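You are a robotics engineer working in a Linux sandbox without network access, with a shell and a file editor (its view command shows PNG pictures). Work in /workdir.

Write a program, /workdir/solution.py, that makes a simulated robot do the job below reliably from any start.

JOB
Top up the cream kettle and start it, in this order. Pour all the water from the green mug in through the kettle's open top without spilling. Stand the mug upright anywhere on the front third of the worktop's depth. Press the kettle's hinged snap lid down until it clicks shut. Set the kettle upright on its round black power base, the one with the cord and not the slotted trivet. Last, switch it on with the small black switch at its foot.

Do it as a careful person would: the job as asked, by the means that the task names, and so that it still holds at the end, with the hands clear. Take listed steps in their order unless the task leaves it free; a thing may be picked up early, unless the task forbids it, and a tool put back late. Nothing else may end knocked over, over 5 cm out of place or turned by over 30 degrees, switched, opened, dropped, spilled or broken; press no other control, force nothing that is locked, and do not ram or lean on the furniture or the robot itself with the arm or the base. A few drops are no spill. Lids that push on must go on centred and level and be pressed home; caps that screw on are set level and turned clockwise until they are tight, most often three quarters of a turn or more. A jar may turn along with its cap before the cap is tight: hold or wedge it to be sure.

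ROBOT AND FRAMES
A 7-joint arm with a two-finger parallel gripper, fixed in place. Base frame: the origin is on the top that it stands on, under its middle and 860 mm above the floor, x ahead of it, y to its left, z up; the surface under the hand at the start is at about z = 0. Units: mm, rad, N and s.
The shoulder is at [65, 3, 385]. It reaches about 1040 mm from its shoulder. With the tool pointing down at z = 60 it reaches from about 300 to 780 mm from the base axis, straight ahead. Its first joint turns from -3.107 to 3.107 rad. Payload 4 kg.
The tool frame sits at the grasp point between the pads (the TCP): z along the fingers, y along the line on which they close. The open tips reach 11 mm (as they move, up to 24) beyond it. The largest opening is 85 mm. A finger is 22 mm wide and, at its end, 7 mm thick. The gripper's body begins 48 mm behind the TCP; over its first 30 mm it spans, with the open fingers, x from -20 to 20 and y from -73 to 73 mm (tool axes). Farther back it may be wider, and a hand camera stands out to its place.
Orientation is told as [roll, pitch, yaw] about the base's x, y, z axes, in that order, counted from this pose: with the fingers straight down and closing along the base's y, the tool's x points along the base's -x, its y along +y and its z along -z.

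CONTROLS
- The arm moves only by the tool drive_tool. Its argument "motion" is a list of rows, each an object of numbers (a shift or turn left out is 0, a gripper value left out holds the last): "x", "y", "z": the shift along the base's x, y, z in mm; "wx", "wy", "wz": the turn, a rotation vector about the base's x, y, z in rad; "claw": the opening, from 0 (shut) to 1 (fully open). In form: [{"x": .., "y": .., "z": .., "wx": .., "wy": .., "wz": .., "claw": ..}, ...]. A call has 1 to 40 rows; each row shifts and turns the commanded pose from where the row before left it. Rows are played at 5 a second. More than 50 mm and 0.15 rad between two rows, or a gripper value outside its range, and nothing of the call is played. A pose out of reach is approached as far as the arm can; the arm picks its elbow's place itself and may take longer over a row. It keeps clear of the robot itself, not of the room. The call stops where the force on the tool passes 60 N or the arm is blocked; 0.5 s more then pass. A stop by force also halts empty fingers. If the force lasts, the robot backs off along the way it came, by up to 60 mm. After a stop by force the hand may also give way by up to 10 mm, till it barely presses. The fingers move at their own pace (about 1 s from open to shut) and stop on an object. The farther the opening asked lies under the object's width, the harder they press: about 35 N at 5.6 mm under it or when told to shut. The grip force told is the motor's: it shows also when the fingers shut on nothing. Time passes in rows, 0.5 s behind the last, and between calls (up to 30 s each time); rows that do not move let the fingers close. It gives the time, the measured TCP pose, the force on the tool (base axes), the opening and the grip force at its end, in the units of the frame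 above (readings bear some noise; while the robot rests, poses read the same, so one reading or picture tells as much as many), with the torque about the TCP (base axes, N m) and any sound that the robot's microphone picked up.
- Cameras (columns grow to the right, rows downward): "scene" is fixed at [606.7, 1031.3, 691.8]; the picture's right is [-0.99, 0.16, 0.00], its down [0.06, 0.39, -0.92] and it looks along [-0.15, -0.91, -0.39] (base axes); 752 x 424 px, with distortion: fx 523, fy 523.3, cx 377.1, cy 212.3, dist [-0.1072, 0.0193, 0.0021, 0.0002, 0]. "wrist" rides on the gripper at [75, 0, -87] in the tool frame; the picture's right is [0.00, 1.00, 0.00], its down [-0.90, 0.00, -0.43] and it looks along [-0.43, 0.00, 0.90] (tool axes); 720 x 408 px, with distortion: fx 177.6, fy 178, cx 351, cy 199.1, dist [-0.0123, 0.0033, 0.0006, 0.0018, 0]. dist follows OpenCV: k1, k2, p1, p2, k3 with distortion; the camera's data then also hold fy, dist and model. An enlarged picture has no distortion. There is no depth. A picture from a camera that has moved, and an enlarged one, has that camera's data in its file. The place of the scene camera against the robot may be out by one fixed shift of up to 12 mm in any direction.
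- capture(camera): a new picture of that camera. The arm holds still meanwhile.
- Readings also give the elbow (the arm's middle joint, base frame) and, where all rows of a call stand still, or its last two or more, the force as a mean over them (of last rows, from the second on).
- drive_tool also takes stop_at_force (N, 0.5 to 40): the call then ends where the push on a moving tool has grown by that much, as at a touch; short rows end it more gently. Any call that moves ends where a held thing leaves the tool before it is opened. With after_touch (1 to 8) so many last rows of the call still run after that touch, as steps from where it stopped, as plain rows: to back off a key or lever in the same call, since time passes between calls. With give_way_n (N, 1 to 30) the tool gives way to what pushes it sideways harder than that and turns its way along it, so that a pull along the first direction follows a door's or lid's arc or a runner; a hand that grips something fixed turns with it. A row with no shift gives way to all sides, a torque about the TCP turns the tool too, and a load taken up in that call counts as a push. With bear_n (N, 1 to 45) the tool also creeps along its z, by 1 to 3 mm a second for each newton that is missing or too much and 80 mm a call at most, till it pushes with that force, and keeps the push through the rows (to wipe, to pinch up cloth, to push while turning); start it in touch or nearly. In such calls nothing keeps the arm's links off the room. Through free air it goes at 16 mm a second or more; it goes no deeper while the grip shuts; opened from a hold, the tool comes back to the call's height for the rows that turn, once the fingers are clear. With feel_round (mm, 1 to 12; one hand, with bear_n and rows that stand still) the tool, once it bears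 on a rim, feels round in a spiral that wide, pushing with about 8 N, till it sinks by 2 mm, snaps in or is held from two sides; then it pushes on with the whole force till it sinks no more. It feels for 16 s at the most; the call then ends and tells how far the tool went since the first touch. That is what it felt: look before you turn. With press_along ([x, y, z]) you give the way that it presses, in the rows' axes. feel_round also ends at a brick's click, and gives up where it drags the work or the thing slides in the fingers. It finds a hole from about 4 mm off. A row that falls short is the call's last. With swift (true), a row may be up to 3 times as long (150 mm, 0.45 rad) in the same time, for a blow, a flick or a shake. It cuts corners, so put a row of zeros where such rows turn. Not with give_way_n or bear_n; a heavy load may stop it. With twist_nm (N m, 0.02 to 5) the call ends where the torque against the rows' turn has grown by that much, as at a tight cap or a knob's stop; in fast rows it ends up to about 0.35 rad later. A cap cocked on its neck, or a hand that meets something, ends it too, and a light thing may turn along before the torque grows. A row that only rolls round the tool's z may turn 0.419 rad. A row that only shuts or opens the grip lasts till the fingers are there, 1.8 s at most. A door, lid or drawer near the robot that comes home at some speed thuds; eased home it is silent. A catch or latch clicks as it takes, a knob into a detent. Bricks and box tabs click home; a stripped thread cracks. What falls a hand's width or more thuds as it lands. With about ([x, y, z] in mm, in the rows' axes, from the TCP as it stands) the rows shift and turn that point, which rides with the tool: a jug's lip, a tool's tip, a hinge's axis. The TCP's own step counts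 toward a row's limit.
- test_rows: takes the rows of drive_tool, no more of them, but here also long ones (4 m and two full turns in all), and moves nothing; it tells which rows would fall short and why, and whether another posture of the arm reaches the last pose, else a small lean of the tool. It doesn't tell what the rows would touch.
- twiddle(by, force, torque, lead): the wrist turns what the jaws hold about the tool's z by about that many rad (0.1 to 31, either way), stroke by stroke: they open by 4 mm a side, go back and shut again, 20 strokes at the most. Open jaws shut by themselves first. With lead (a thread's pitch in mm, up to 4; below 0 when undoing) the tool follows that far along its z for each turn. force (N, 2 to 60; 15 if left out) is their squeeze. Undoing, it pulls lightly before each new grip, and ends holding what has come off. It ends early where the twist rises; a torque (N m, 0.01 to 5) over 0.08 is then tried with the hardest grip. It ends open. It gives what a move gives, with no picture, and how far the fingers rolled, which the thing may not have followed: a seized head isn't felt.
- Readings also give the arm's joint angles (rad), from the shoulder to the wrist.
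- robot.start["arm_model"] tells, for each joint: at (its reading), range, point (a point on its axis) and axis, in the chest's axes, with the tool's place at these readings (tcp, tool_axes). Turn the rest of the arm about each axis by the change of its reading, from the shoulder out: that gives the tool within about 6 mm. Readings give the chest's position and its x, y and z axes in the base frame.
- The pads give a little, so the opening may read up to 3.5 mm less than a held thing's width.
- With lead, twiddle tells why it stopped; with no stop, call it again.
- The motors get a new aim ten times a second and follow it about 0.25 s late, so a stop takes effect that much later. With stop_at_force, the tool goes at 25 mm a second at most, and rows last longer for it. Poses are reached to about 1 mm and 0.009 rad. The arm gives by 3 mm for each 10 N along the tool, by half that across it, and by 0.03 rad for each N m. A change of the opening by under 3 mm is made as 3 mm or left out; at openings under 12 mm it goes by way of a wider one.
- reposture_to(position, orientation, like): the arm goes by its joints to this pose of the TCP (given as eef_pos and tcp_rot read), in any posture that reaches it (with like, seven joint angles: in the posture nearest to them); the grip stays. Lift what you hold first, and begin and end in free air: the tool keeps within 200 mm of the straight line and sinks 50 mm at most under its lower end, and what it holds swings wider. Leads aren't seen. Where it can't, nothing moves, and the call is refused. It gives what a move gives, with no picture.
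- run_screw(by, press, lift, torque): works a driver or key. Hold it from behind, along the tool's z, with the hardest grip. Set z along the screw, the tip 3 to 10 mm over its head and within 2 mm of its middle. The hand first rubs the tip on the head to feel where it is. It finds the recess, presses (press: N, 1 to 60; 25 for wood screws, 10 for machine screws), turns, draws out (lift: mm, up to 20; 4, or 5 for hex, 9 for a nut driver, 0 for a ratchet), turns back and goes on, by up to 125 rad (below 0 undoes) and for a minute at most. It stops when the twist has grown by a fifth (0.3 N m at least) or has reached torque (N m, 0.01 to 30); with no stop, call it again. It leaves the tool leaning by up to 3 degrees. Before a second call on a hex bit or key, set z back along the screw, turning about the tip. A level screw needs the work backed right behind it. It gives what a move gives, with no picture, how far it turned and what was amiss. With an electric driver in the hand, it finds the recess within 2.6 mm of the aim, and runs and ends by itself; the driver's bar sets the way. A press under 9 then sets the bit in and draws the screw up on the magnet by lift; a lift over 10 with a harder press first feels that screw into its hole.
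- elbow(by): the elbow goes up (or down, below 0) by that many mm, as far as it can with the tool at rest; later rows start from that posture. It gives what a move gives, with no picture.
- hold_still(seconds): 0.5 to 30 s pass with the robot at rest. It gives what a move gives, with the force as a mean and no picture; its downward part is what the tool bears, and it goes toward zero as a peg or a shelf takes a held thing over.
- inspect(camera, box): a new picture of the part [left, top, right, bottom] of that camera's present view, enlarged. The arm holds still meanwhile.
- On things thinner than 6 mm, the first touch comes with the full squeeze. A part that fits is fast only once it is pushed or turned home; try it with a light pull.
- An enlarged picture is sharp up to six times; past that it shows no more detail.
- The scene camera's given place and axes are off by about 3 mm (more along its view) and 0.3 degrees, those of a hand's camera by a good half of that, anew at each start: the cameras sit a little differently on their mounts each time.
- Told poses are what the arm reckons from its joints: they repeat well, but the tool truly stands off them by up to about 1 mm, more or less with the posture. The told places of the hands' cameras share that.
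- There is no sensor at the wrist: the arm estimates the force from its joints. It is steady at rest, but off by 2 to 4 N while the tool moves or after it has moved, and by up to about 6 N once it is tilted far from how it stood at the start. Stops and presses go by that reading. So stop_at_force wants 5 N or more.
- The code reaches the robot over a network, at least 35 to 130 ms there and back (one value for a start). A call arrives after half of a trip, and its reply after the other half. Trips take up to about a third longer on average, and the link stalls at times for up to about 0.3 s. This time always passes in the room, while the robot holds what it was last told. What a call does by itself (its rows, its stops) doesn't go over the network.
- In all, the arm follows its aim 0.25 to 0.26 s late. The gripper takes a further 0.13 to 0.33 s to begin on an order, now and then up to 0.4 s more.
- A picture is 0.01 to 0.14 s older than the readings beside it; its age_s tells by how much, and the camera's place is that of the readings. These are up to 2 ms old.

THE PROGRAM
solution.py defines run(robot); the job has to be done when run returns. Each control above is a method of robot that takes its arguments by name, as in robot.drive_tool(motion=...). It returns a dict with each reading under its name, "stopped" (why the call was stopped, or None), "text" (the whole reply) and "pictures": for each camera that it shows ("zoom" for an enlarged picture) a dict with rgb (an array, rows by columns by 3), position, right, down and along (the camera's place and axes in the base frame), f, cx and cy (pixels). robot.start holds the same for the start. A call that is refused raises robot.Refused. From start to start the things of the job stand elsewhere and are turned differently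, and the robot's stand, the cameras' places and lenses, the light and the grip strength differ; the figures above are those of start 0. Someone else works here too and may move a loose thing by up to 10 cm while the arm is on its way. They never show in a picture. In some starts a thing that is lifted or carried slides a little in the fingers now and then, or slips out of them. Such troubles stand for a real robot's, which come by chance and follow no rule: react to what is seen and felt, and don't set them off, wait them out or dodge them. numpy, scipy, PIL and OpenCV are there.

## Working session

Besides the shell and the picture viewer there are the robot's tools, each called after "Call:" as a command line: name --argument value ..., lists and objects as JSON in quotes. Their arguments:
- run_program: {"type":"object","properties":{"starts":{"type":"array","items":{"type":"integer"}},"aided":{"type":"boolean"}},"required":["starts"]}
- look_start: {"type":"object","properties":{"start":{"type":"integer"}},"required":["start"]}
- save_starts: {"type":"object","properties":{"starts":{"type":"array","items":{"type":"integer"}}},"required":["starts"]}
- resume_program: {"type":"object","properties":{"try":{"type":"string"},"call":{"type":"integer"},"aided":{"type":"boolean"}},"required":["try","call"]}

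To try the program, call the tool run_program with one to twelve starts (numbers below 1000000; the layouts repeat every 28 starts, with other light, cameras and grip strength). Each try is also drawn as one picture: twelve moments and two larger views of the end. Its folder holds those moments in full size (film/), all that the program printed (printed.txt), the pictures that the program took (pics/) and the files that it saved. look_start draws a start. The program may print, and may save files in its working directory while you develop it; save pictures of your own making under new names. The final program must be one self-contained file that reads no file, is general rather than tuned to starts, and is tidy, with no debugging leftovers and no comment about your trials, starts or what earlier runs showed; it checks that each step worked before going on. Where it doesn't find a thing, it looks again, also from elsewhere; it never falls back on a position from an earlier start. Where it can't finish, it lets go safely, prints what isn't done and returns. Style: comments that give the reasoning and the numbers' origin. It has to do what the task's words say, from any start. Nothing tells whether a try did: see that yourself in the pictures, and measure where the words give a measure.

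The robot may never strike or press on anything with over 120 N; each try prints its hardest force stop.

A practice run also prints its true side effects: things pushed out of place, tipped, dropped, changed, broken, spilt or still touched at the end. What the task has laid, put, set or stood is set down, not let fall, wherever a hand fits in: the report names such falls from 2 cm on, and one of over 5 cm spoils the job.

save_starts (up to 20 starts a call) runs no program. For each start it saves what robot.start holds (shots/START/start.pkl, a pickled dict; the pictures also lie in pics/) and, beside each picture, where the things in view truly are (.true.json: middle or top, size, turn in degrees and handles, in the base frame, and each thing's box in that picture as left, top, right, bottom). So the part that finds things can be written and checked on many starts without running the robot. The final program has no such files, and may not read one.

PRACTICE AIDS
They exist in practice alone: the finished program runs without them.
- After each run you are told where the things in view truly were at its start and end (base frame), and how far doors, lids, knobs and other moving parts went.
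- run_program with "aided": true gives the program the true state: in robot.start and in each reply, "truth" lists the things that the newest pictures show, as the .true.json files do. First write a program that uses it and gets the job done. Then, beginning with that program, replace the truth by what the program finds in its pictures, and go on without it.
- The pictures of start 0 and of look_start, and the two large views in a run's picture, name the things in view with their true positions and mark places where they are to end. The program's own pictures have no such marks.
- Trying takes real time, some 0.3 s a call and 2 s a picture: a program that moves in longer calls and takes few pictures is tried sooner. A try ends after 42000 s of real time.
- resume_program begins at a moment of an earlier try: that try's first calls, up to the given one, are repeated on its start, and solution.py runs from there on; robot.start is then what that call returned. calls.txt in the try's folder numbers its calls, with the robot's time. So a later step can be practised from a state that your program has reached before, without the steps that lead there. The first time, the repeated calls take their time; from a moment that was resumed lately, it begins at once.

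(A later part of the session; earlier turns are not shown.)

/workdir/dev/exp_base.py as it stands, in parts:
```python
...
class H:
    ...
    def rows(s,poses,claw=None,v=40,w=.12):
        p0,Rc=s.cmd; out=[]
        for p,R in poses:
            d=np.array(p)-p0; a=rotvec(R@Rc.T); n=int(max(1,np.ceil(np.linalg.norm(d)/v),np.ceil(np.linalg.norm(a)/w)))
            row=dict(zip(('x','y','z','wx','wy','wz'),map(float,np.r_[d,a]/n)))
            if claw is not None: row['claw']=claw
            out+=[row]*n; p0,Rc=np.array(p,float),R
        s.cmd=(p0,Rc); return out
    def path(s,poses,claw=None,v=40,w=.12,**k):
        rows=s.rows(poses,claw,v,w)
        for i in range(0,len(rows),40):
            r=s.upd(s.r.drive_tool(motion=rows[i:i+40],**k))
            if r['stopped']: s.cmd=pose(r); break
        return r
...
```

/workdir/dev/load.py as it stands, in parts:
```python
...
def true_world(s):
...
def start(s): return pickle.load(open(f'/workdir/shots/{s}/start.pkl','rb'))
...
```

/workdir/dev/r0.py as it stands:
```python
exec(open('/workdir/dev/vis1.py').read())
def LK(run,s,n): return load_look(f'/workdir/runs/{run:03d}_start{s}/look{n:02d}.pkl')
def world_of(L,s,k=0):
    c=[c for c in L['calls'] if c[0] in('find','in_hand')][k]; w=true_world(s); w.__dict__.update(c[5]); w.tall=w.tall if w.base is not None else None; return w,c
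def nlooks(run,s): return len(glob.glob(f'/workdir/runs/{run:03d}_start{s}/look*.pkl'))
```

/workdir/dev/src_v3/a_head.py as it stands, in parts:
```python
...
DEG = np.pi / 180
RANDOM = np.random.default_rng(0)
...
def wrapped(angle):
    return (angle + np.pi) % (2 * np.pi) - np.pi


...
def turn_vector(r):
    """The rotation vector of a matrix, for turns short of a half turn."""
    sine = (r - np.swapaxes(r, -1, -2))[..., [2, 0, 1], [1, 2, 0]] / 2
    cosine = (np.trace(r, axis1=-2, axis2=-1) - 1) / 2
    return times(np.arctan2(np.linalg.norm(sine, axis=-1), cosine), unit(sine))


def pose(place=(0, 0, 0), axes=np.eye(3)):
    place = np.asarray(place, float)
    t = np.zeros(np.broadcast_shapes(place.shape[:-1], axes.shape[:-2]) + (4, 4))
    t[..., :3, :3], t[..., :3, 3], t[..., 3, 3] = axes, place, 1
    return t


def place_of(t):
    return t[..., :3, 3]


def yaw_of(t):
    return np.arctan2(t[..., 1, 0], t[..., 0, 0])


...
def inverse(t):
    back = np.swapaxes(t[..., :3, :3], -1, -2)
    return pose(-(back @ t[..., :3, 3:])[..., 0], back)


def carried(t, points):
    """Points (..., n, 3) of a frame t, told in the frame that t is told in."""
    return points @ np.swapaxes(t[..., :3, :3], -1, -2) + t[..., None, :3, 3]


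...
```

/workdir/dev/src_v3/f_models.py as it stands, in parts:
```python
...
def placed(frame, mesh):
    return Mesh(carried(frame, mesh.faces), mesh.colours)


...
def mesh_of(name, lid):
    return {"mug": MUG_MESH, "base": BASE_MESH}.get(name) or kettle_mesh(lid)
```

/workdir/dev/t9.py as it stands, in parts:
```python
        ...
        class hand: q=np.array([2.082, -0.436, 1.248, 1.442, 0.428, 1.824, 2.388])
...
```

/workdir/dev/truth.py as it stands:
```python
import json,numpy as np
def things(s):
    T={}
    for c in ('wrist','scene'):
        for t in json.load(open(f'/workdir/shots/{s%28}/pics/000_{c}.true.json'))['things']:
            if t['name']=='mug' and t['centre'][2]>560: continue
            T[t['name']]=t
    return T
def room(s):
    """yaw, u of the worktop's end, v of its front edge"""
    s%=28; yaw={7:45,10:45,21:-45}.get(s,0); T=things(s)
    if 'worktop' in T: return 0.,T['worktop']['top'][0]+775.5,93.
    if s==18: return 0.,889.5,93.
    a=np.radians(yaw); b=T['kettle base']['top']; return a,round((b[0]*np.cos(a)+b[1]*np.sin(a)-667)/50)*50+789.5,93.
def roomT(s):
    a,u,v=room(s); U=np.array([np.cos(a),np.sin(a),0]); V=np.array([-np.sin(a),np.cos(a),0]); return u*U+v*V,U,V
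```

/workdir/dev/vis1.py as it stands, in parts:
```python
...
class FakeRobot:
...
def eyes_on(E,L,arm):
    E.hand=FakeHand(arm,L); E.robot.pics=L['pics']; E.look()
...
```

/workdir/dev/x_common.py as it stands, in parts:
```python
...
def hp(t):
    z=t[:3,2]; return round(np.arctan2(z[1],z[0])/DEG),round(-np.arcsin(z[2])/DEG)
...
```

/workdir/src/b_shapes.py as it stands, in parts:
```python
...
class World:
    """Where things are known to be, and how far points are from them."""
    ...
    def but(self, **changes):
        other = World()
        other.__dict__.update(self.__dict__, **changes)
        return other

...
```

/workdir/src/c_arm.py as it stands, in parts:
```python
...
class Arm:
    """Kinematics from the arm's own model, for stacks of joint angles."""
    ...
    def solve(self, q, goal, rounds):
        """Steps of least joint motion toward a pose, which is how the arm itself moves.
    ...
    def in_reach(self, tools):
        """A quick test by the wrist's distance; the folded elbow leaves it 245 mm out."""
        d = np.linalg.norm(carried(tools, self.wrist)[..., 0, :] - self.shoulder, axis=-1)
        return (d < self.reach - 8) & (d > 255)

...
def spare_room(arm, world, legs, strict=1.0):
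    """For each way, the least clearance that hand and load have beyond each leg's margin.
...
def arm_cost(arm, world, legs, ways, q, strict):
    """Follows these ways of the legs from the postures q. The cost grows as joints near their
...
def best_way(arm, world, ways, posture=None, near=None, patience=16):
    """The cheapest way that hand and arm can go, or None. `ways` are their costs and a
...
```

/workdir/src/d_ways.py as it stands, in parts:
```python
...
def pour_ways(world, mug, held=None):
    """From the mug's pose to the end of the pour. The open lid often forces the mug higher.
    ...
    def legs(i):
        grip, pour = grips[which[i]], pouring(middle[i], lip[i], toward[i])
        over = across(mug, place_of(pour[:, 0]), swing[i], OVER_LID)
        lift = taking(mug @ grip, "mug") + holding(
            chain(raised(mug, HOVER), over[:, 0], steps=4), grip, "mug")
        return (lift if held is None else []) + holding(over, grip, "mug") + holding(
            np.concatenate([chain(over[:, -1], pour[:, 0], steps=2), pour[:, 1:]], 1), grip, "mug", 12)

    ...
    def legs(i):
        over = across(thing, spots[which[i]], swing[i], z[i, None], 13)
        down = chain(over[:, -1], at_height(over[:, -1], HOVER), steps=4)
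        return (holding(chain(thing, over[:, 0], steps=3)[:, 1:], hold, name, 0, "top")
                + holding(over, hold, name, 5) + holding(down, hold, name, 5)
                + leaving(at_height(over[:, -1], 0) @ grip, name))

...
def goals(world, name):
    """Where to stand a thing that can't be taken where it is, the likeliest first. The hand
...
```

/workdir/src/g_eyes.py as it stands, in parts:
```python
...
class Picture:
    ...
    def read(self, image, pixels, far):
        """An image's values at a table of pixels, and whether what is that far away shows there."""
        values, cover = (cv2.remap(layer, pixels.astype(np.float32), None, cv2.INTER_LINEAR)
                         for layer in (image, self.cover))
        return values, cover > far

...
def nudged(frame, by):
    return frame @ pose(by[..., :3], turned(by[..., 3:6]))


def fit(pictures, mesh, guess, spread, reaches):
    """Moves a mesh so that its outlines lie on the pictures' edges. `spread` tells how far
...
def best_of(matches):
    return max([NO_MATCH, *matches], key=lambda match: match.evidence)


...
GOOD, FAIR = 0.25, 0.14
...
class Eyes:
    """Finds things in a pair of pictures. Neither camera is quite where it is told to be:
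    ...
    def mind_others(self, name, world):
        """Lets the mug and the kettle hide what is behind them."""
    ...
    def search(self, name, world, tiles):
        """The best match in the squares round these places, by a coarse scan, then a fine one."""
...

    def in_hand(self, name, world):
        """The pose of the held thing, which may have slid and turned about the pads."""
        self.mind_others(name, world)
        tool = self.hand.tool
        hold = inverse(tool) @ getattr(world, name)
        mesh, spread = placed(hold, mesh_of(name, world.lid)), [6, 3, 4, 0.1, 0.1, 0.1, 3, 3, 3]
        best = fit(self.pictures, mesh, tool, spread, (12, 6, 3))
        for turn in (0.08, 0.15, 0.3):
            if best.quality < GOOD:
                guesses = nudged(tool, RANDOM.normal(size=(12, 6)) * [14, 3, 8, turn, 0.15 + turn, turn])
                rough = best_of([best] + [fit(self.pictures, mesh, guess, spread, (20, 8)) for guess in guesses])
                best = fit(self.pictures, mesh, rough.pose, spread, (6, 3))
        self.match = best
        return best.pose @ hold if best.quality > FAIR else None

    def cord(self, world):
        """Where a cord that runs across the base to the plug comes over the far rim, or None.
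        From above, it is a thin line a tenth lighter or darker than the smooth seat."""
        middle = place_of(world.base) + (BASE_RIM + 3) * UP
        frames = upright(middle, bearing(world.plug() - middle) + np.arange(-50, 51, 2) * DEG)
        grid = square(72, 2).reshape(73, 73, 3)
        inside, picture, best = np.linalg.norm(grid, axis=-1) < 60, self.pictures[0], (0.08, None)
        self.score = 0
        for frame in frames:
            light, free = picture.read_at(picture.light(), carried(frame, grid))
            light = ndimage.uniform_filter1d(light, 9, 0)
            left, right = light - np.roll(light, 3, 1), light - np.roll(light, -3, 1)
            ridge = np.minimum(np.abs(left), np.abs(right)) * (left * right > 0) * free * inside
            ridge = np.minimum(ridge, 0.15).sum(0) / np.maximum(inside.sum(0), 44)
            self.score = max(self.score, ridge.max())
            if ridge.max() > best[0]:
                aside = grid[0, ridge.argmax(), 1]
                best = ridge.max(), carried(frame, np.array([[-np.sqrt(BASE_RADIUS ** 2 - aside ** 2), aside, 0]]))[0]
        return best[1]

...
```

```bash
cd /workdir && export OMP_NUM_THREADS=1 OPENBLAS_NUM_THREADS=1 && cut -c1-150 runs/039_start598/spy.txt | awk '/LOOK 12/{exit} 1' | grep -v "room \[\|drive" | awk '/plan make_ready/{printf "%s ", $4; next} 1' | cut -c1-330; cat > dev/t28.py <<'EOF'
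exec(open('/workdir/dev/load.py').read())
import re
for f in sorted(glob.glob('/workdir/runs/%s_*/spy.txt'%sys.argv[1])):
    s=int(re.search(r'start(\d+)',f).group(1)); W=true_world(s); t=open(f).read(); o=[]
    for n in ('mug','kettle','base'):
        m=re.search(r'find %s at \[(.*?)\]'%n,t)
        if m: o.append((np.array(m.group(1).split(),float)-place_of(getattr(W,n)))[:2].round())
    print(s,*o)
EOF
python3 dev/t28.py 039
```

```text
    LOOK 1 call 2 run>run>survey
    plan plan view 0.85 0.1s
    LOOK 2 call 6 run>run>survey
    LOOK 3 call 8 run>survey>look
    find mug at [299 218   0] chg - ERR - q 0.27 [619 674] 2.5s lid 82
    find kettle at [387 390   0] chg - ERR - q 0.34 [ 865 1199] 3.4s lid 82
2.31 0.44 None 0.44 None 0.73 None 1.26 1.90     LOOK 4 call 14 shift>come_to>look
    find mug at [302 218   0] chg [3 0 0] [0 0 0] ERR - q 0.30 [1373  140] 0.1s lid 82
    LOOK 5 call 20 shift>check_hold>look
    in_hand mug at [302 218  25] chg [0 0 0] [0 0 1] ERR - q 0.34 [1513   91] 0.1s tilt 0
    LOOK 6 call 27 make_ready>shift>look
    find mug at [245 219   0] chg [0 1 0] [0 0 0] ERR - q 0.30 [1355   83] 0.1s lid 82
None 0.09 1.85     LOOK 7 call 30 shift>come_to>look
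    find mug at [245 219   0] chg [0 0 0] [0 0 0] ERR - q 0.31 [1459  354] 0.1s lid 82
    LOOK 8 call 36 shift>check_hold>look
    in_hand mug at [245 219  24] chg [1 0 0] [ 0  0 -1] ERR - q 0.31 [1789  107] 0.1s tilt 0
    LOOK 9 call 43 make_ready>shift>look
    find mug at [243 216   0] chg [0 0 0] [0 0 0] ERR - q 0.31 [1453  370] 0.1s lid 82
None 0.07 1.83     LOOK 10 call 46 shift>come_to>look
    find mug at [244 216   0] chg [0 0 0] [0 0 0] ERR - q 0.31 [1452  308] 0.1s lid 82
    LOOK 11 call 52 shift>check_hold>look
    in_hand mug at [245 218  25] chg [2 1 1] [ 0 -1  0] ERR - q 0.31 [1750   87] 0.1s tilt 1
588 [-0. -0.] [-0. -1.] [ 4. -4.]
589 [-0.  2.] [-1.  2.] [ 2. -2.]
590 [ 1. -0.] [0. 1.] [5. 0.]
593 [-2. -1.] [-1.  0.] [ 2. -2.]
594 [0. 1.] [0. 2.] [ 2. -4.]
595 [-2. -1.] [-4. -0.] [ 3. -1.]
598 [-4.  1.] [-2. -0.] [1. 2.]
601 [-2. -0.] [-2.  2.] [ 4. -2.]
602 [ 2. -0.] [ 2. -2.] [ 3. -5.]
606 [ 1. -1.] [-0.  0.] [ 4. -3.]
629 [-2.  2.] [-1.  2.] [ 4. -3.]
630 [1. 5.] [1. 2.] [ 4. -2.]
```

```bash
cd /workdir && export OMP_NUM_THREADS=1 OPENBLAS_NUM_THREADS=1 && cat > dev/t29.py <<'EOF'
exec(open('/workdir/dev/r0.py').read())
s=598; arm=Arm(start(s%28)); L=LK(39,s,6); c=[c for c in L['calls'] if c[0]=='find'][0]; w=World(); w.__dict__.update(c[5]); goal=w.mug; w.mug=c[4]
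print(place_of(goal),yaw_of(goal)/DEG,place_of(w.mug),yaw_of(w.mug)/DEG)
G=goals(w,'mug'); g=G[np.argmin([np.linalg.norm(place_of(x)-place_of(goal))+100*abs(wrapped(yaw_of(x)-yaw_of(goal))) for x in G])]; print(place_of(g),yaw_of(g)/DEG)
for m in (g,w.mug):
    W=w.but(mug=m)
    for pat in (6,8,16,40):
        t=time.time(); p=best_way(arm,W,pour_ways(W,m),patience=pat); print(pat,p and (round(p.cost,2),p.index,hp(p.paths[1][-1])),'%.1fs'%(time.time()-t))
    if p:
        for m2 in (g,w.mug):
            W2=w.but(mug=m2); legs=pour_ways(W2,m2)[1](np.array([p.index])); q=arm.solve(p.posture[None],legs[0].path[:,0],6)[0]
            print('  ',spare_room(arm,W2,legs),arm_cost(arm,W2,legs,np.array([0]),q,1),[arm.in_reach(l.path).all() for l in legs])
EOF
python3 dev/t29.py; cut -c1-150 runs/039_start598/spy.txt | awk '/LOOK 12/{f=1} /LOOK 19/{exit} f' | grep -v "room \[\|drive" | awk '/plan make_ready/{printf "%s ", $4; next} 1' | cut -c1-330
```

```text
[245.18 218.45   0.  ] -6.026418339221684 [244.72 219.06   0.  ] -6.117231714538754
[242.59 216.24   0.  ] -5.200000000000002
6 (np.float64(1.85), np.int64(102746), (165, 52)) 7.9s
8 (np.float64(1.81), np.int64(102746), (165, 52)) 8.5s
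16 (np.float64(1.78), np.int64(102746), (165, 52)) 9.5s
40 (np.float64(1.76), np.int64(102398), (165, 52)) 9.4s
   [14.] [0.17] [np.True_, np.True_, np.True_, np.True_, np.True_]
   [14.] [0.18] [np.True_, np.True_, np.True_, np.True_, np.True_]
6 None 3.9s
8 None 4.8s
16 None 7.4s
40 (np.float64(1.77), np.int64(102398), (164, 52)) 11.1s
   [14.] [0.18] [np.True_, np.True_, np.True_, np.True_, np.True_]
   [14.] [0.19] [np.True_, np.True_, np.True_, np.True_, np.True_]
    LOOK 12 call 59 make_ready>shift>look
    find mug at [242 216   0] chg [0 0 0] [0 0 0] ERR - q 0.31 [1453  317] 0.1s lid 82
    TROUBLE there is no clear way to take the mug
    plan plan view 0.78 0.0s
    LOOK 13 call 64 run>run>survey
    LOOK 14 call 66 run>survey>look
    find mug at [241 217   0] chg [-1  0  0] [0 0 0] ERR - q 0.26 [706 699] 0.1s lid 82
    find kettle at [387 390   0] chg [-1  0  0] [0 0 0] ERR - q 0.35 [ 860 1219] 0.1s lid 82
1.87     LOOK 15 call 70 pour>come_to>look
    find mug at [242 217   0] chg [1 1 0] [0 0 0] ERR - q 0.27 [1419  689] 0.1s lid 82
    LOOK 16 call 77 pour>check_hold>look
    in_hand mug at [243 217 335] chg [ 0 -1  0] [-1  0  1] ERR - q 0.35 [2085  577] 0.1s tilt 0
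    plan plan pour 1.77 0.7s
    LOOK 17 call 80 pour>check_hold>look
    in_hand mug at [411 376 334] chg [0 0 0] [0 0 0] ERR - q 0.31 [2085  523] 0.1s tilt 0
    LOOK 18 call 83 pour>check_hold>look
    in_hand mug at [462 346 368] chg [ 5 -3  8] [-3 -6 -1] ERR - q 0.31 [2075    3] 0.1s tilt 52
  85 run hold_ 187.9 [397 383 379] F [-4 -1 -5] w 77.9 32   
```

```bash
cd /workdir && export OMP_NUM_THREADS=1 OPENBLAS_NUM_THREADS=1 && python3 - <<'PY'
def sub(f,a,b):
    s=open(f).read(); assert s.count(a)==1,(f,a,s.count(a)); open(f,'w').write(s.replace(a,b))
def cut(f,a,b,new):
    s=open(f).read(); i=s.index(a); j=s.index(b,i); open(f,'w').write(s[:i]+new+s[j:])
cut('src/g_eyes.py','    def in_hand(','    def cord(','''    def in_hand(self, name, world):
        """The pose of the held thing, which may have slid down and tipped about the pads.
        The kettle may also have swung round its handle."""
        self.mind_others(name, world)
        thing, swings = getattr(world, name), name == "kettle"
        pads = pose(place_of(self.hand.tool), thing[:3, :3])
        hold = inverse(pads) @ thing
        mesh, spread = placed(hold, mesh_of(name, world.lid)), [3, 3, 6, 0.1, 0.1, 0.15 * swings, 3, 3, 3]
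        best = fit(self.pictures, mesh, pads, spread, (12, 6, 3))
        for _ in range(3):
            if best.quality < GOOD:
                guesses = nudged(pads, RANDOM.normal(size=(12, 6)) * [3, 3, 12, 0.1, 0.1, 0.35 * swings] - 10 * np.eye(6)[2])
                rough = best_of([best] + [fit(self.pictures, mesh, guess, spread, (20, 8)) for guess in guesses])
                best = fit(self.pictures, mesh, rough.pose, spread, (6, 3))
        self.match = best
        return best.pose @ hold if best.quality > FAIR else None

''')
PY
cat > dev/v23.py <<'EOF'
exec(open('/workdir/dev/r0.py').read())
import re
name=sys.argv[1]; rows=[]
for d in sorted(sum([glob.glob('/workdir/runs/%s*'%a) for a in sys.argv[2:]],[])):
    run,s=map(int,re.findall(r'(\d+)_start(\d+)',d)[0]); arm=Arm(start(s%28))
    for n in range(1,nlooks(run,s)+1):
        L=LK(run,s,n)
        for c in L['calls']:
            if c[0]=='in_hand' and c[1]==name:
                E=Eyes(FakeRobot(),None); E.__dict__.update(L['state']); E.mounts=list(E.mounts); eyes_on(E,L,arm)
                w=World(); w.__dict__.update(c[5]); t0=time.time(); p=E.in_hand(name,w); t=c[6] if c[6] is not None else c[2]
                def err(p):
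                    if p is None: return np.full(6,99.)
                    a=inverse(t)@p; tc=place_of(inverse(t)@L['tool']); return np.r_[carried(a,tc[None])[0]-tc,turn_vector(a[:3,:3])/DEG]
                e,e0=err(p),err(c[4]); rows.append(np.r_[e,e0,E.match.quality,time.time()-t0])
                if np.abs(e[:3]).max()>8 or np.abs(e[3:5]).max()>5 or (name=='kettle' and abs(e[5])>6) or E.match.quality<.2: print(run,s,n,L['by'][-3:-1],'new',e.round(),'old',e0.round(),'q %.2f'%E.match.quality,E.match.lengths.round(),'truth' if c[6] is not None else 'guess')
R=np.array(rows); print(len(R),'med/90/max new',*[np.percentile(np.abs(R[:,:6]),k,0).round(1) for k in(50,90,100)],'\n old',*[np.percentile(np.abs(R[:,6:12]),k,0).round(1) for k in(50,90,100)],'q',np.percentile(R[:,12],[0,10,50]),'t',R[:,13].mean())
EOF
(python3 dev/v23.py mug 024 039 > /tmp/m.txt &) ; python3 dev/v23.py kettle 024 037 039_start594 039_start588; sleep 20; cat /tmp/m.txt
```

```text
24 546 18 ['seat_kettle', 'check_hold'] new [  2. -18.   5.  30.   8.  44.] old [  2. -18.   5.  30.   8.  43.] q 0.26 [2478.  749.] truth
24 546 19 ['run', 'free_hand'] new [99. 99. 99. 99. 99. 99.] old [99. 99. 99. 99. 99. 99.] q -0.07 [1732.  680.] truth
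24 546 20 ['run', 'free_hand'] new [99. 99. 99. 99. 99. 99.] old [99. 99. 99. 99. 99. 99.] q -0.11 [1250. 1101.] truth
24 546 21 ['run', 'free_hand'] new [99. 99. 99. 99. 99. 99.] old [99. 99. 99. 99. 99. 99.] q -0.06 [832. 106.] truth
24 546 22 ['free_hand', 'put_down'] new [99. 99. 99. 99. 99. 99.] old [99. 99. 99. 99. 99. 99.] q 0.05 [2010. 1046.] truth
24 546 23 ['run', 'free_hand'] new [99. 99. 99. 99. 99. 99.] old [99. 99. 99. 99. 99. 99.] q -0.10 [1172. 1021.] truth
24 546 28 ['free_hand', 'put_down'] new [99. 99. 99. 99. 99. 99.] old [99. 99. 99. 99. 99. 99.] q 0.01 [2015. 1077.] truth
24 555 24 ['seat_kettle', 'check_hold'] new [ 1.  2. -1.  1.  1. -0.] old [ 0.  3. -2.  1.  1. -0.] q 0.18 [3066.   18.] truth
24 555 25 ['seat_kettle', 'check_hold'] new [ 2.  1. -1.  1.  1. -0.] old [ 2.  1. -1.  1.  1. -0.] q 0.19 [3066.  100.] truth
24 556 24 ['seat_kettle', 'check_hold'] new [-2.  1. -1.  1.  1.  0.] old [-1. -0. -1.  0.  1.  0.] q 0.20 [3087.  617.] truth
24 556 25 ['seat_kettle', 'check_hold'] new [-2.  1. -1.  1.  1.  0.] old [-1.  0. -1.  1.  0.  0.] q 0.19 [3066.  598.] truth
39 588 24 ['seat_kettle', 'check_hold'] new [-0. -2. -5.  0.  4. 14.] old [ 0. -3. -5.  0.  3. 14.] q 0.23 [2874. 1214.] guess
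39 588 25 ['seat_kettle', 'check_hold'] new [ 1. -2.  1.  1. -1. -1.] old [ 2. -3. -0.  1. -0. -1.] q 0.16 [2874.  788.] guess
39 588 26 ['run', 'free_hand'] new [-1.  1.  0. -0. -1.  0.] old [-0.  0.  0.  0. -0. -0.] q 0.18 [2922.  795.] guess
39 588 27 ['run', 'free_hand'] new [ 0.  0.  0. -0. -1.  0.] old [-0.  0.  0. -0. -0.  0.] q 0.19 [2940.  792.] guess
39 588 28 ['free_hand', 'put_down'] new [ 1.  1.  1.  6.  0. -6.] old [ 1.  1.  1.  6. -0. -6.] q 0.23 [3024. 1192.] guess
39 588 35 ['seat_kettle', 'check_hold'] new [-0. -3. -5.  2.  3. 13.] old [-2. -2. -5.  2.  3. 13.] q 0.19 [2874. 1176.] guess
39 588 36 ['seat_kettle', 'check_hold'] new [ 2. -3.  1.  1.  1. -1.] old [ 2. -3.  1.  1.  0. -1.] q 0.18 [2952.  796.] guess
39 588 37 ['run', 'free_hand'] new [ 0. -1.  1.  0. -1. -1.] old [ 0. -1. -0.  0.  0. -0.] q 0.19 [2964.  794.] guess
39 588 38 ['run', 'free_hand'] new [-1.  3. -0.  0.  0.  0.] old [-0.  1. -0. -0.  0. -0.] q 0.16 [2898.  787.] guess
39 588 39 ['run', 'free_hand'] new [-0.  1.  0. -0. -0.  0.] old [ 0. -1.  1. -0.  0. -0.] q 0.18 [2946.  800.] guess
39 588 40 ['give_up', 'free_hand'] new [-0.  2. -1.  0. -0.  0.] old [-0.  2. -1.  0. -0.  0.] q 0.17 [2970.  788.] guess
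39 594 51 ['seat_kettle', 'check_hold'] new [  7. -26. -13. -21.  -4. -35.] old [99. 99. 99. 99. 99. 99.] q 0.28 [2045.  171.] guess
39 594 52 ['run', 'free_hand'] new [  6. -24. -14. -21.  -4. -34.] old [  7. -26. -12. -21.  -5. -35.] q 0.26 [2040.  168.] guess
39 594 62 ['seat_kettle', 'check_hold'] new [ 1. -2. -5. -0.  4. 13.] old [ 1. -3. -5.  0.  4. 13.] q 0.22 [2610.  185.] guess
39 594 64 ['free_hand', 'put_down'] new [-0. -2.  0.  6.  0. -1.] old [ 1. -3.  0.  6.  1. -1.] q 0.21 [2994.  562.] guess
39 594 65 ['free_hand', 'put_down'] new [-0. -1.  1.  5. -3. -6.] old [-0. -1.  1.  5. -2. -5.] q 0.19 [3084.  535.] guess
70 med/90/max new [0.8 1.5 0.8 0.7 0.6 0.5] [ 5.9 24.6 12.8 22.   4.7 35.5] [99. 99. 99. 99. 99. 99.] 
 old [0.6 1.5 1.  0.9 0.6 0.6] [99. 99. 99. 99. 99. 99.] [99. 99. 99. 99. 99. 99.] q [-0.11  0.16  0.23] t 1.5328227145331246
39 590 9 ['run', 'stand_mug'] new [-6.  4.  1.  7. 11. -0.] old [-6.  4.  1.  6. 11. -1.] q 0.33 [2253.   83.] guess
39 593 6 ['run', 'free_hand'] new [ -1.  -0. -26.   0.   1.   0.] old [ -1.  -0. -26.   0.   1.  -4.] q 0.25 [2086.  212.] guess
39 594 6 ['run', 'free_hand'] new [ -2.   3. -27.   2.   2.  -0.] old [ -2.   2. -27.   1.   1.   6.] q 0.26 [1960.  356.] guess
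39 594 21 ['pour', 'check_hold'] new [ -4.   1. -22.  -1.  -2.   0.] old [ -3.   1. -22.  -1.  -3.   2.] q 0.26 [1862.  148.] guess
39 595 10 ['pour', 'check_hold'] new [ 2.  2.  2.  1. -7.  0.] old [ 2.  2.  2.  1. -7.  1.] q 0.32 [2145.   90.] guess
39 595 11 ['run', 'pour'] new [-2. -1. -2. -1.  7. -0.] old [-2. -1. -2. -1.  7.  0.] q 0.33 [2135.  160.] guess
39 598 18 ['pour', 'check_hold'] new [ 1. -1.  1. -3. -7.  0.] old [ 1. -1.  1. -2. -7. -1.] q 0.30 [2075.    0.] guess
39 598 19 ['run', 'pour'] new [-1. -0. -1.  2.  7.  0.] old [-1. -0. -1.  2.  7. -0.] q 0.37 [2030.  190.] guess
39 629 5 ['shift', 'check_hold'] new [ -1.   1. -22.   1.   1.   0.] old [ -1.   1. -22.   1.   1.   7.] q 0.27 [2078.  397.] guess
39 629 14 ['pour', 'check_hold'] new [ -3.   1. -24.  -1.  -2.  -0.] old [ -3.   1. -24.  -1.  -2.  -2.] q 0.25 [2199.    0.] guess
199 med/90/max new [0.7 0.6 0.6 0.5 0.6 0. ] [2.1 1.4 1.5 1.5 1.9 1.3] [ 6.   3.8 27.1  6.5 11.1  4.2] 
 old [0.8 0.6 0.6 0.5 0.6 0.8] [2.2 1.6 1.6 1.4 2.  3. ] [ 6.1  3.7 27.   7.9 11.1 42. ] q [0.22 0.25 0.3 ] t 0.2160874048070093
```

```bash
cd /workdir && ls && ls dev && wc -l src/*.py && cat dev/clean.sh dev/mk.sh && cat src/a_head.py src/b_shapes.py
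```

```text
__pycache__
dev
pics
runs
shots
solution.py
src
start0
view
__pycache__
cal.py
cal2.py
cams.pkl
clean.sh
e1.py
e2.py
e3.py
e4.py
exp_base.py
f_models_param.py
fallback1.py
k1.py
k2.py
k3.py
kin0.py
last.py
lib0.py
lk.py
load.py
log.py
looks.py
mk.sh
mont.py
par.json
par_base.json
par_kettle.json
par_mug.json
pr.sh
r0.py
r1.py
r2.py
r3.py
r4.py
r5.py
r6.py
r7.py
r8.py
src_topbar
src_v1
src_v2
src_v3
stub.py
summ.py
t1.py
t10.py
t11.py
t12.py
t13.py
t14.py
t15.py
t16.py
t17.py
t18.py
t19.py
t2.py
t20.py
t21.py
t22.py
t23.py
t24.py
t25.py
t26.py
t27.py
t28.py
t29.py
t3.py
t4.py
t5.py
t6.py
t7.py
t8.py
t9.py
tru.py
truth.py
v1.py
v10.py
v11.py
v12.py
v13.py
v14.py
v15.py
v16.py
v17.py
v18.py
v19.py
v2.py
v20.py
v21.py
v22.py
v23.py
v3.py
v4.py
v5.py
v6.py
v7.py
v8.py
v9.py
vis0.py
vis1.py
x1.py
x2.py
x3.py
x4.py
x5.py
x6.py
x_common.py
  146 src/a_head.py
  228 src/b_shapes.py
  244 src/c_arm.py
  332 src/d_ways.py
   69 src/e_hand.py
   66 src/f_models.py
  411 src/g_eyes.py
  415 src/h_job.py
 1911 total
#!/bin/bash
cd /workdir; python3 - <<'PY'
import glob,re
s="\n\n\n".join(open(f).read().strip("\n") for f in sorted(glob.glob("src/?_*.py")))+"\n"
s=re.sub(r"\n *self\.(score|match|other) = [^\n=]*\n","\n",s)
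s=s.replace("still = self.match = ","still = ")
open("solution.py","w").write(s)
PY
#!/bin/bash
cd /workdir; for f in src/?_*.py dev/x_common.py dev/$1; do cat $f; echo; echo; done > solution.py
"""Top up the kettle from the mug, shut its lid, set it on its base and switch it on.

The program finds the worktop's corner, the mug, the kettle and the base by fitting
their shapes to its pictures. For each step it lists many ways to do it, plays them
through on a model of the arm and the room, and takes the one with the most room to
spare. It looks again just before each touch and checks each step after it.

Units are mm, rad and N. A pose is a 4 x 4 matrix in the base frame; most functions
take stacks of poses or points, so that many ways are weighed at once.
"""
from collections import namedtuple
from contextlib import suppress
from functools import cache
from itertools import product

import cv2
import numpy as np
from scipy import ndimage
from scipy.sparse.csgraph import dijkstra
from scipy.spatial.transform import Rotation

EX, EY, UP = np.eye(3)
DEG = np.pi / 180
RANDOM = np.random.default_rng(0)


class Trouble(Exception):
    """A step can't go on as it was planned."""


# ---------------------------------------------------------------- poses

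def unit(v):
    v = np.asarray(v, float)
    return v / np.maximum(np.linalg.norm(v, axis=-1, keepdims=True), 1e-12)


def times(amount, v):
    """Vectors v scaled by a stack of amounts."""
    return np.asarray(amount, float)[..., None] * v


def heading(angle):
    return times(np.cos(angle), EX) + times(np.sin(angle), EY)


def bearing(v):
    return np.arctan2(v[..., 1], v[..., 0])


def wrapped(angle):
    return (angle + np.pi) % (2 * np.pi) - np.pi


def turned(v):
    """The matrix of a rotation vector (Rodrigues)."""
    v = np.asarray(v, float)
    half = np.linalg.norm(v, axis=-1)[..., None, None] / (2 * np.pi)
    k = np.cross(np.eye(3), v[..., None, :])
    return np.eye(3) + np.sinc(2 * half) * k + 0.5 * np.sinc(half) ** 2 * (k @ k)


def turn_vector(r):
    """The rotation vector of a matrix, for turns short of a half turn."""
    sine = (r - np.swapaxes(r, -1, -2))[..., [2, 0, 1], [1, 2, 0]] / 2
    cosine = (np.trace(r, axis1=-2, axis2=-1) - 1) / 2
    return times(np.arctan2(np.linalg.norm(sine, axis=-1), cosine), unit(sine))


def pose(place=(0, 0, 0), axes=np.eye(3)):
    place = np.asarray(place, float)
    t = np.zeros(np.broadcast_shapes(place.shape[:-1], axes.shape[:-2]) + (4, 4))
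    t[..., :3, :3], t[..., :3, 3], t[..., 3, 3] = axes, place, 1
    return t


def place_of(t):
    return t[..., :3, 3]


def yaw_of(t):
    return bearing(t[..., 0])


def tilt_of(t):
    return np.arccos(np.clip(t[..., 2, 2], -1, 1))


def inverse(t):
    back = np.swapaxes(t[..., :3, :3], -1, -2)
    return pose(-(back @ t[..., :3, 3:])[..., 0], back)


def carried(t, points):
    """Points (..., n, 3) of a frame t, told in the frame that t is told in."""
    return points @ np.swapaxes(t[..., :3, :3], -1, -2) + t[..., None, :3, 3]


def upright(place, yaw):
    return pose(place, turned(times(yaw, UP)))


def aimed(place, z, x):
    """A pose with its z along z and its x as near to x as can be."""
    z = unit(z)
    y = unit(np.cross(z, x))
    return pose(place, np.stack(np.broadcast_arrays(np.cross(y, z), y, z), -1))


def about(point, v):
    """The motion that turns by the rotation vector v about a point."""
    return pose(point, turned(v)) @ pose(-np.asarray(point, float))


def raised(t, by):
    return pose(times(by, UP)) @ t


def backed(t, by):
    """A tool pose drawn back along the fingers."""
    return t @ pose(times(by, -UP))


def gap_between(a, b):
    """The shift and the turn that lead from pose a to pose b."""
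    return (place_of(b) - place_of(a),
            turn_vector(b[..., :3, :3] @ np.swapaxes(a[..., :3, :3], -1, -2)))


def part_way(a, b, share):
    shift, turn = gap_between(a, b)
    return pose(place_of(a) + times(share, shift), turned(times(share, turn)) @ a[..., :3, :3])


def chain(*keys, steps=1):
    """Stacks of key poses joined to paths (ways, poses, 4, 4), in straight steps."""
    keys = np.broadcast_arrays(*[k.reshape(-1, 4, 4) for k in keys])
    path = [part_way(a, b, (i + 1) / steps) for a, b in zip(keys, keys[1:]) for i in range(steps)]
    return np.stack([keys[0]] + path, 1)


def choices(*options):
    """All combinations of the options, as one array for each."""
    return np.array(list(product(*options)), float).T


# ---------------------------------------------------------------- shapes
# The sizes of the things and the furniture were measured in enlarged pictures. A thing's
# frame is at the middle of its foot, with z up and x toward its handle.

MUG_RADIUS, MUG_HEIGHT = 39.0, 95.0
MUG_HANDLE = np.array([[38, 0, 78.7], [55, 0, 82], [69, 0, 72], [73, 0, 55], [67, 0, 37],
                       [55, 0, 23.7], [38, 0, 21]])  # the middle line of its loop
MUG_HANDLE_RADIUS = 5.5

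KETTLE_HEIGHT, KETTLE_FOOT, KETTLE_RIM = 196.0, 78.0, 62.0  # height, radii
KETTLE_HANDLE = np.array([[60, 0, 177.4], [101, 0, 180.3], [115.6, 0, 172.5], [121.8, 0, 157],
                          [127, 0, 71], [120.4, 0, 52], [106, 0, 41.7], [73, 0, 36]])
KETTLE_HANDLE_RADIUS = 12.0
SPOUT = np.array([[-54, 0, 170], [-69, 0, 188]], float)
HINGE = np.array([61.5, 0, 199])
LID_OPEN, LID_AJAR = 82 * DEG, 3 * DEG  # standing open; lying on its catch
LID_RADIUS, LID_FRONT = 61.0, -46.0  # a disc with its front cut off for the spout
KNOB, KNOB_RADIUS = np.array([-13, 0, 230.0]), 13.0  # the middle of its top, lid shut
SWITCH_YAW = -60 * DEG
SWITCH_PIVOT, SWITCH_TRAVEL = np.array([72, 0, 22.0]), 14 * DEG
PADDLE_MIDDLE, PADDLE_HALF = np.array([111.5, 0, 22]), np.array([14, 13, 4.0])
PRESS_POINT = np.array([115, 0, 26.0])

BASE_RADIUS, BASE_RIM, BASE_SEAT = 89.5, 23.0, 17.0  # radius, heights

# The room's frame is at the worktop's corner between its front edge and the side wall,
# with x along that edge toward the wall and y out to the front.
DEPTH = 750.0
CLUTTER, ROUND = 110.0, 35.0  # the height of the food behind the front third, and its rounding
FLAT = 18.0  # the height of the board and the trivet
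FAR = 5000.0
ROOM_BOXES = np.array([
    [[20, -FAR, -FAR], [FAR, FAR, FAR]],  # side wall
    [[-FAR, -FAR, -FAR], [FAR, -755, FAR]],  # back wall
    [[-FAR, -FAR, 540], [-340, -570, 700]],  # shelf with what stands on it
    [[-490, -FAR, 410], [-450, -600, 560]],  # its bracket
    [[-322, -FAR, 20], [-274, -714, 185]],  # plug and hanging cord
    [[-65, 135, 195], [FAR, 700, 250]],  # towel rail
    [[-160, 220, 650], [FAR, 360, 890]],  # lamp
    [[-FAR, -FAR, 0], [-1050, -400, 280]],  # bottles
], float)
PLUG = np.array([-296, -722, 127.0])  # where the base's cord leaves it
UNSEEN = np.array([[-450, -300, 0], [0, 0, 310.0]])  # kept clear of till the kettle is found
STAND_BOXES = np.array([  # base frame
    [[-110, -135, 0], [135, 232, 102]],  # plate
    [[-102, 135, 0], [-22, 215, 760]],  # post
    [[-100, 120, 750], [25, 230, 910]],  # its head
], float)


def to_box(p, low, high):
    d = np.maximum(low - p, p - high)
    return np.linalg.norm(np.maximum(d, 0), axis=-1) + np.minimum(d.max(-1), 0)


def to_slab(side, z, low, high):
    """Distance to an upright solid, from the distance to its side and the height."""
    ends = np.maximum(low - z, z - high)
    return (np.hypot(np.maximum(side, 0), np.maximum(ends, 0))
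            + np.minimum(np.maximum(side, ends), 0))


def to_line(p, corners):
    best = np.inf
    for a, b in zip(corners, corners[1:]):
        share = np.clip((p - a) @ (b - a) / ((b - a) @ (b - a)), 0, 1)
        best = np.minimum(best, np.linalg.norm(p - a - times(share, b - a), axis=-1))
    return best


def ring(radius, z, count, middle=(0, 0, 0)):
    return radius * heading(np.arange(count) * 2 * np.pi / count) + z * UP + middle


def balls(points, radius):
    points = np.asarray(points, float).reshape(-1, 3)
    return np.column_stack([points, np.full(len(points), radius)])


def kettle_radius(z):
    return np.interp(z, [20, KETTLE_HEIGHT - 6], [KETTLE_FOOT, KETTLE_RIM])


def lid_frame(angle):
    return about(HINGE, times(angle, EY))


def switch_frame(angle=0.0):
    return upright((0, 0, 0), SWITCH_YAW) @ about(SWITCH_PIVOT, times(angle, EY))


def to_mug(p):
    body = to_slab(np.hypot(p[..., 0], p[..., 1]) - MUG_RADIUS, p[..., 2], 0, MUG_HEIGHT)
    return np.minimum(body, to_line(p, MUG_HANDLE) - MUG_HANDLE_RADIUS)


def to_lid(p, angle):
    p = carried(inverse(lid_frame(angle)), p)
    side = np.maximum(np.hypot(p[..., 0], p[..., 1]) - LID_RADIUS, LID_FRONT - p[..., 0])
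    dome = KETTLE_HEIGHT + 7 + np.clip(-0.3 * side, 0, 12)
    knob = np.hypot(p[..., 0] - KNOB[0], p[..., 1]) - KNOB_RADIUS
    return np.minimum(to_slab(side, p[..., 2], KETTLE_HEIGHT, dome),
                      to_slab(knob, p[..., 2], KNOB[2] - 11, KNOB[2]))


def to_kettle_body(p):
    side = np.hypot(p[..., 0], p[..., 1]) - kettle_radius(p[..., 2])
    return np.minimum.reduce([to_slab(side, p[..., 2], 0, KETTLE_HEIGHT), to_line(p, SPOUT) - 9,
                              to_line(p, KETTLE_HANDLE) - KETTLE_HANDLE_RADIUS])


def to_switch(p):
    p = carried(inverse(switch_frame()), p)
    return to_box(p, PADDLE_MIDDLE - PADDLE_HALF, PADDLE_MIDDLE + PADDLE_HALF)


# Balls (x, y, z, radius) that stand for a thing while it is carried.
MUG_BALLS = np.vstack([balls(ring(MUG_RADIUS - 5, z, 14), 5) for z in (4, 26, 48, 70, 91)]
                      + [balls(MUG_HANDLE, MUG_HANDLE_RADIUS)])
KETTLE_JUTS = np.vstack([  # handle and switch
    balls(KETTLE_HANDLE[1:-1], KETTLE_HANDLE_RADIUS),
    balls(carried(switch_frame(), PADDLE_MIDDLE + [[9, -9, 0], [9, 9, 0]]), 5)])
KETTLE_BALLS = np.vstack([balls(ring(kettle_radius(z) - 12, z, 12), 12) for z in (12, 100, 190)]
                         + [KETTLE_JUTS, balls(SPOUT, 9), balls(KNOB, 10)])

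FULL_OPENING = 85.0
FINGER_WIDTH = 22.0


def knuckle(opening):
    """(y, z) of a finger's joint: it swings on a link of 57.5 mm about (13, -77.5)."""
    y = opening / 2 + 7.7
    return np.array([y, -77.5 + np.sqrt(57.5 ** 2 - (y - 13) ** 2)])


def tip_reach(opening):
    """How far the tips stand beyond the TCP: 11 mm when open, 24 mm when shut."""
    return knuckle(opening)[1] + 44.5


def finger_balls(opening):
    joint = knuckle(opening)
    outer = joint + [18, -6.5]
    swing = np.arcsin((knuckle(FULL_OPENING)[0] - 13) / 57.5) - np.arcsin((joint[0] - 13) / 57.5)
    crank = np.array([30.6, -83.5]) + 31.7 * np.array([np.cos(swing - 0.12), np.sin(swing - 0.12)])
    parts = [(np.linspace([opening / 2 + 4, joint[1] + 11], [opening / 2 + 4, joint[1] + 40.5], 4),
              7, 4),  # pad
             ([joint + [1, 12], joint + [8, 2]], 6, 7),  # its back
             (np.linspace(joint, [13, -77.5], 4)[:3], 12.5, 7),  # inner link
             (np.linspace(outer, crank, 4), 7, 7)]  # outer link
    return np.vstack([balls([(sx * x, sy * y, z) for y, z in line], radius)
                      for line, x, radius in parts for sx in (-1, 1) for sy in (-1, 1)])


PALM_BALLS = np.vstack([
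    balls([(x, y, -58) for x in (-9, 9) for y in (-15, 0, 15)], 10),
    balls([(0, y, -78) for y in (-18, 18)], 21),
    balls([(0, 0, z) for z in (-112, -140, -170, -200, -235)], 42),  # the wrist's barrel
    balls([(-38, y, z) for y in (-10, 10) for z in (-90, -113)], 18),  # the box on its back
    balls([(82, 0, -99)], 24), balls([(56, 0, -116)], 11),  # camera and stalk
    balls([(57, y, -148) for y in (-25, 0, 25)], 27)])  # the housing behind them


def hand_balls(opening):
    return np.vstack([finger_balls(opening), PALM_BALLS])


def least_gap(distance, frames, parts):
    """How near balls that ride on each of the frames come to a shape."""
    return (distance(carried(frames, parts[..., :3])) - parts[..., 3]).min(-1)


class World:
    """Where things are known to be, and how far points are from them."""

    def __init__(self):
        self.room = self.mug = self.kettle = self.base = None
        self.lid = LID_OPEN
        self.tall = None  # a function: how far points are, sideways, from tall things near the base

    def but(self, **changes):
        other = World()
        other.__dict__.update(self.__dict__, **changes)
        return other

    def plug(self):
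        return carried(self.room, PLUG[None])[0]

    def to_kettle(self, p, skip):
        d = to_kettle_body(p)
        if "lid" not in skip:
            d = np.minimum(d, to_lid(p, self.lid))
        return d if "switch" in skip else np.minimum(d, to_switch(p))

    def to_clutter(self, p):
        """All behind the front third counts as taken, but for what was seen to be low."""
        side = carried(inverse(self.room), p)[..., 1] + DEPTH / 3
        low = to_slab(side, p[..., 2], -FAR, FLAT)
        if self.tall is not None:
            side = np.maximum(side, self.tall(p))
        return np.minimum(low, to_slab(side + ROUND, p[..., 2], -FAR, CLUTTER - ROUND) - ROUND)

    def distance(self, points, skip=()):
        p = points.reshape(-1, 3)
        d = np.full(len(p), 150.0)  # farther than this is all the same

        def meet(near, shape):
            d[near] = np.minimum(d[near], shape(p[near]))

        for boxes, at in ((STAND_BOXES, p), (ROOM_BOXES, carried(inverse(self.room), p))):
            for low, high in boxes:
                near = ((at > low - 150) & (at < high + 150)).all(-1)
                d[near] = np.minimum(d[near], to_box(at[near], low, high))
        if self.kettle is None:
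            d = np.minimum(d, to_box(at, *UNSEEN))
        if "top" not in skip:
            d = np.minimum(d, to_slab(at[:, 1], p[:, 2], -FAR, 0))
        if "clutter" not in skip:
            meet(p[:, 2] < CLUTTER + 150, self.to_clutter)
        for name, shape, reach in (("mug", to_mug, 180),
                                   ("kettle", lambda q: self.to_kettle(q, skip), 280)):
            frame = getattr(self, name)
            if frame is not None and name not in skip:
                near = np.linalg.norm(p - place_of(frame) - 0.5 * reach * UP, axis=-1) < reach
                meet(near, lambda q: shape(carried(inverse(frame), q)))
        return d.reshape(points.shape[:-1])
```

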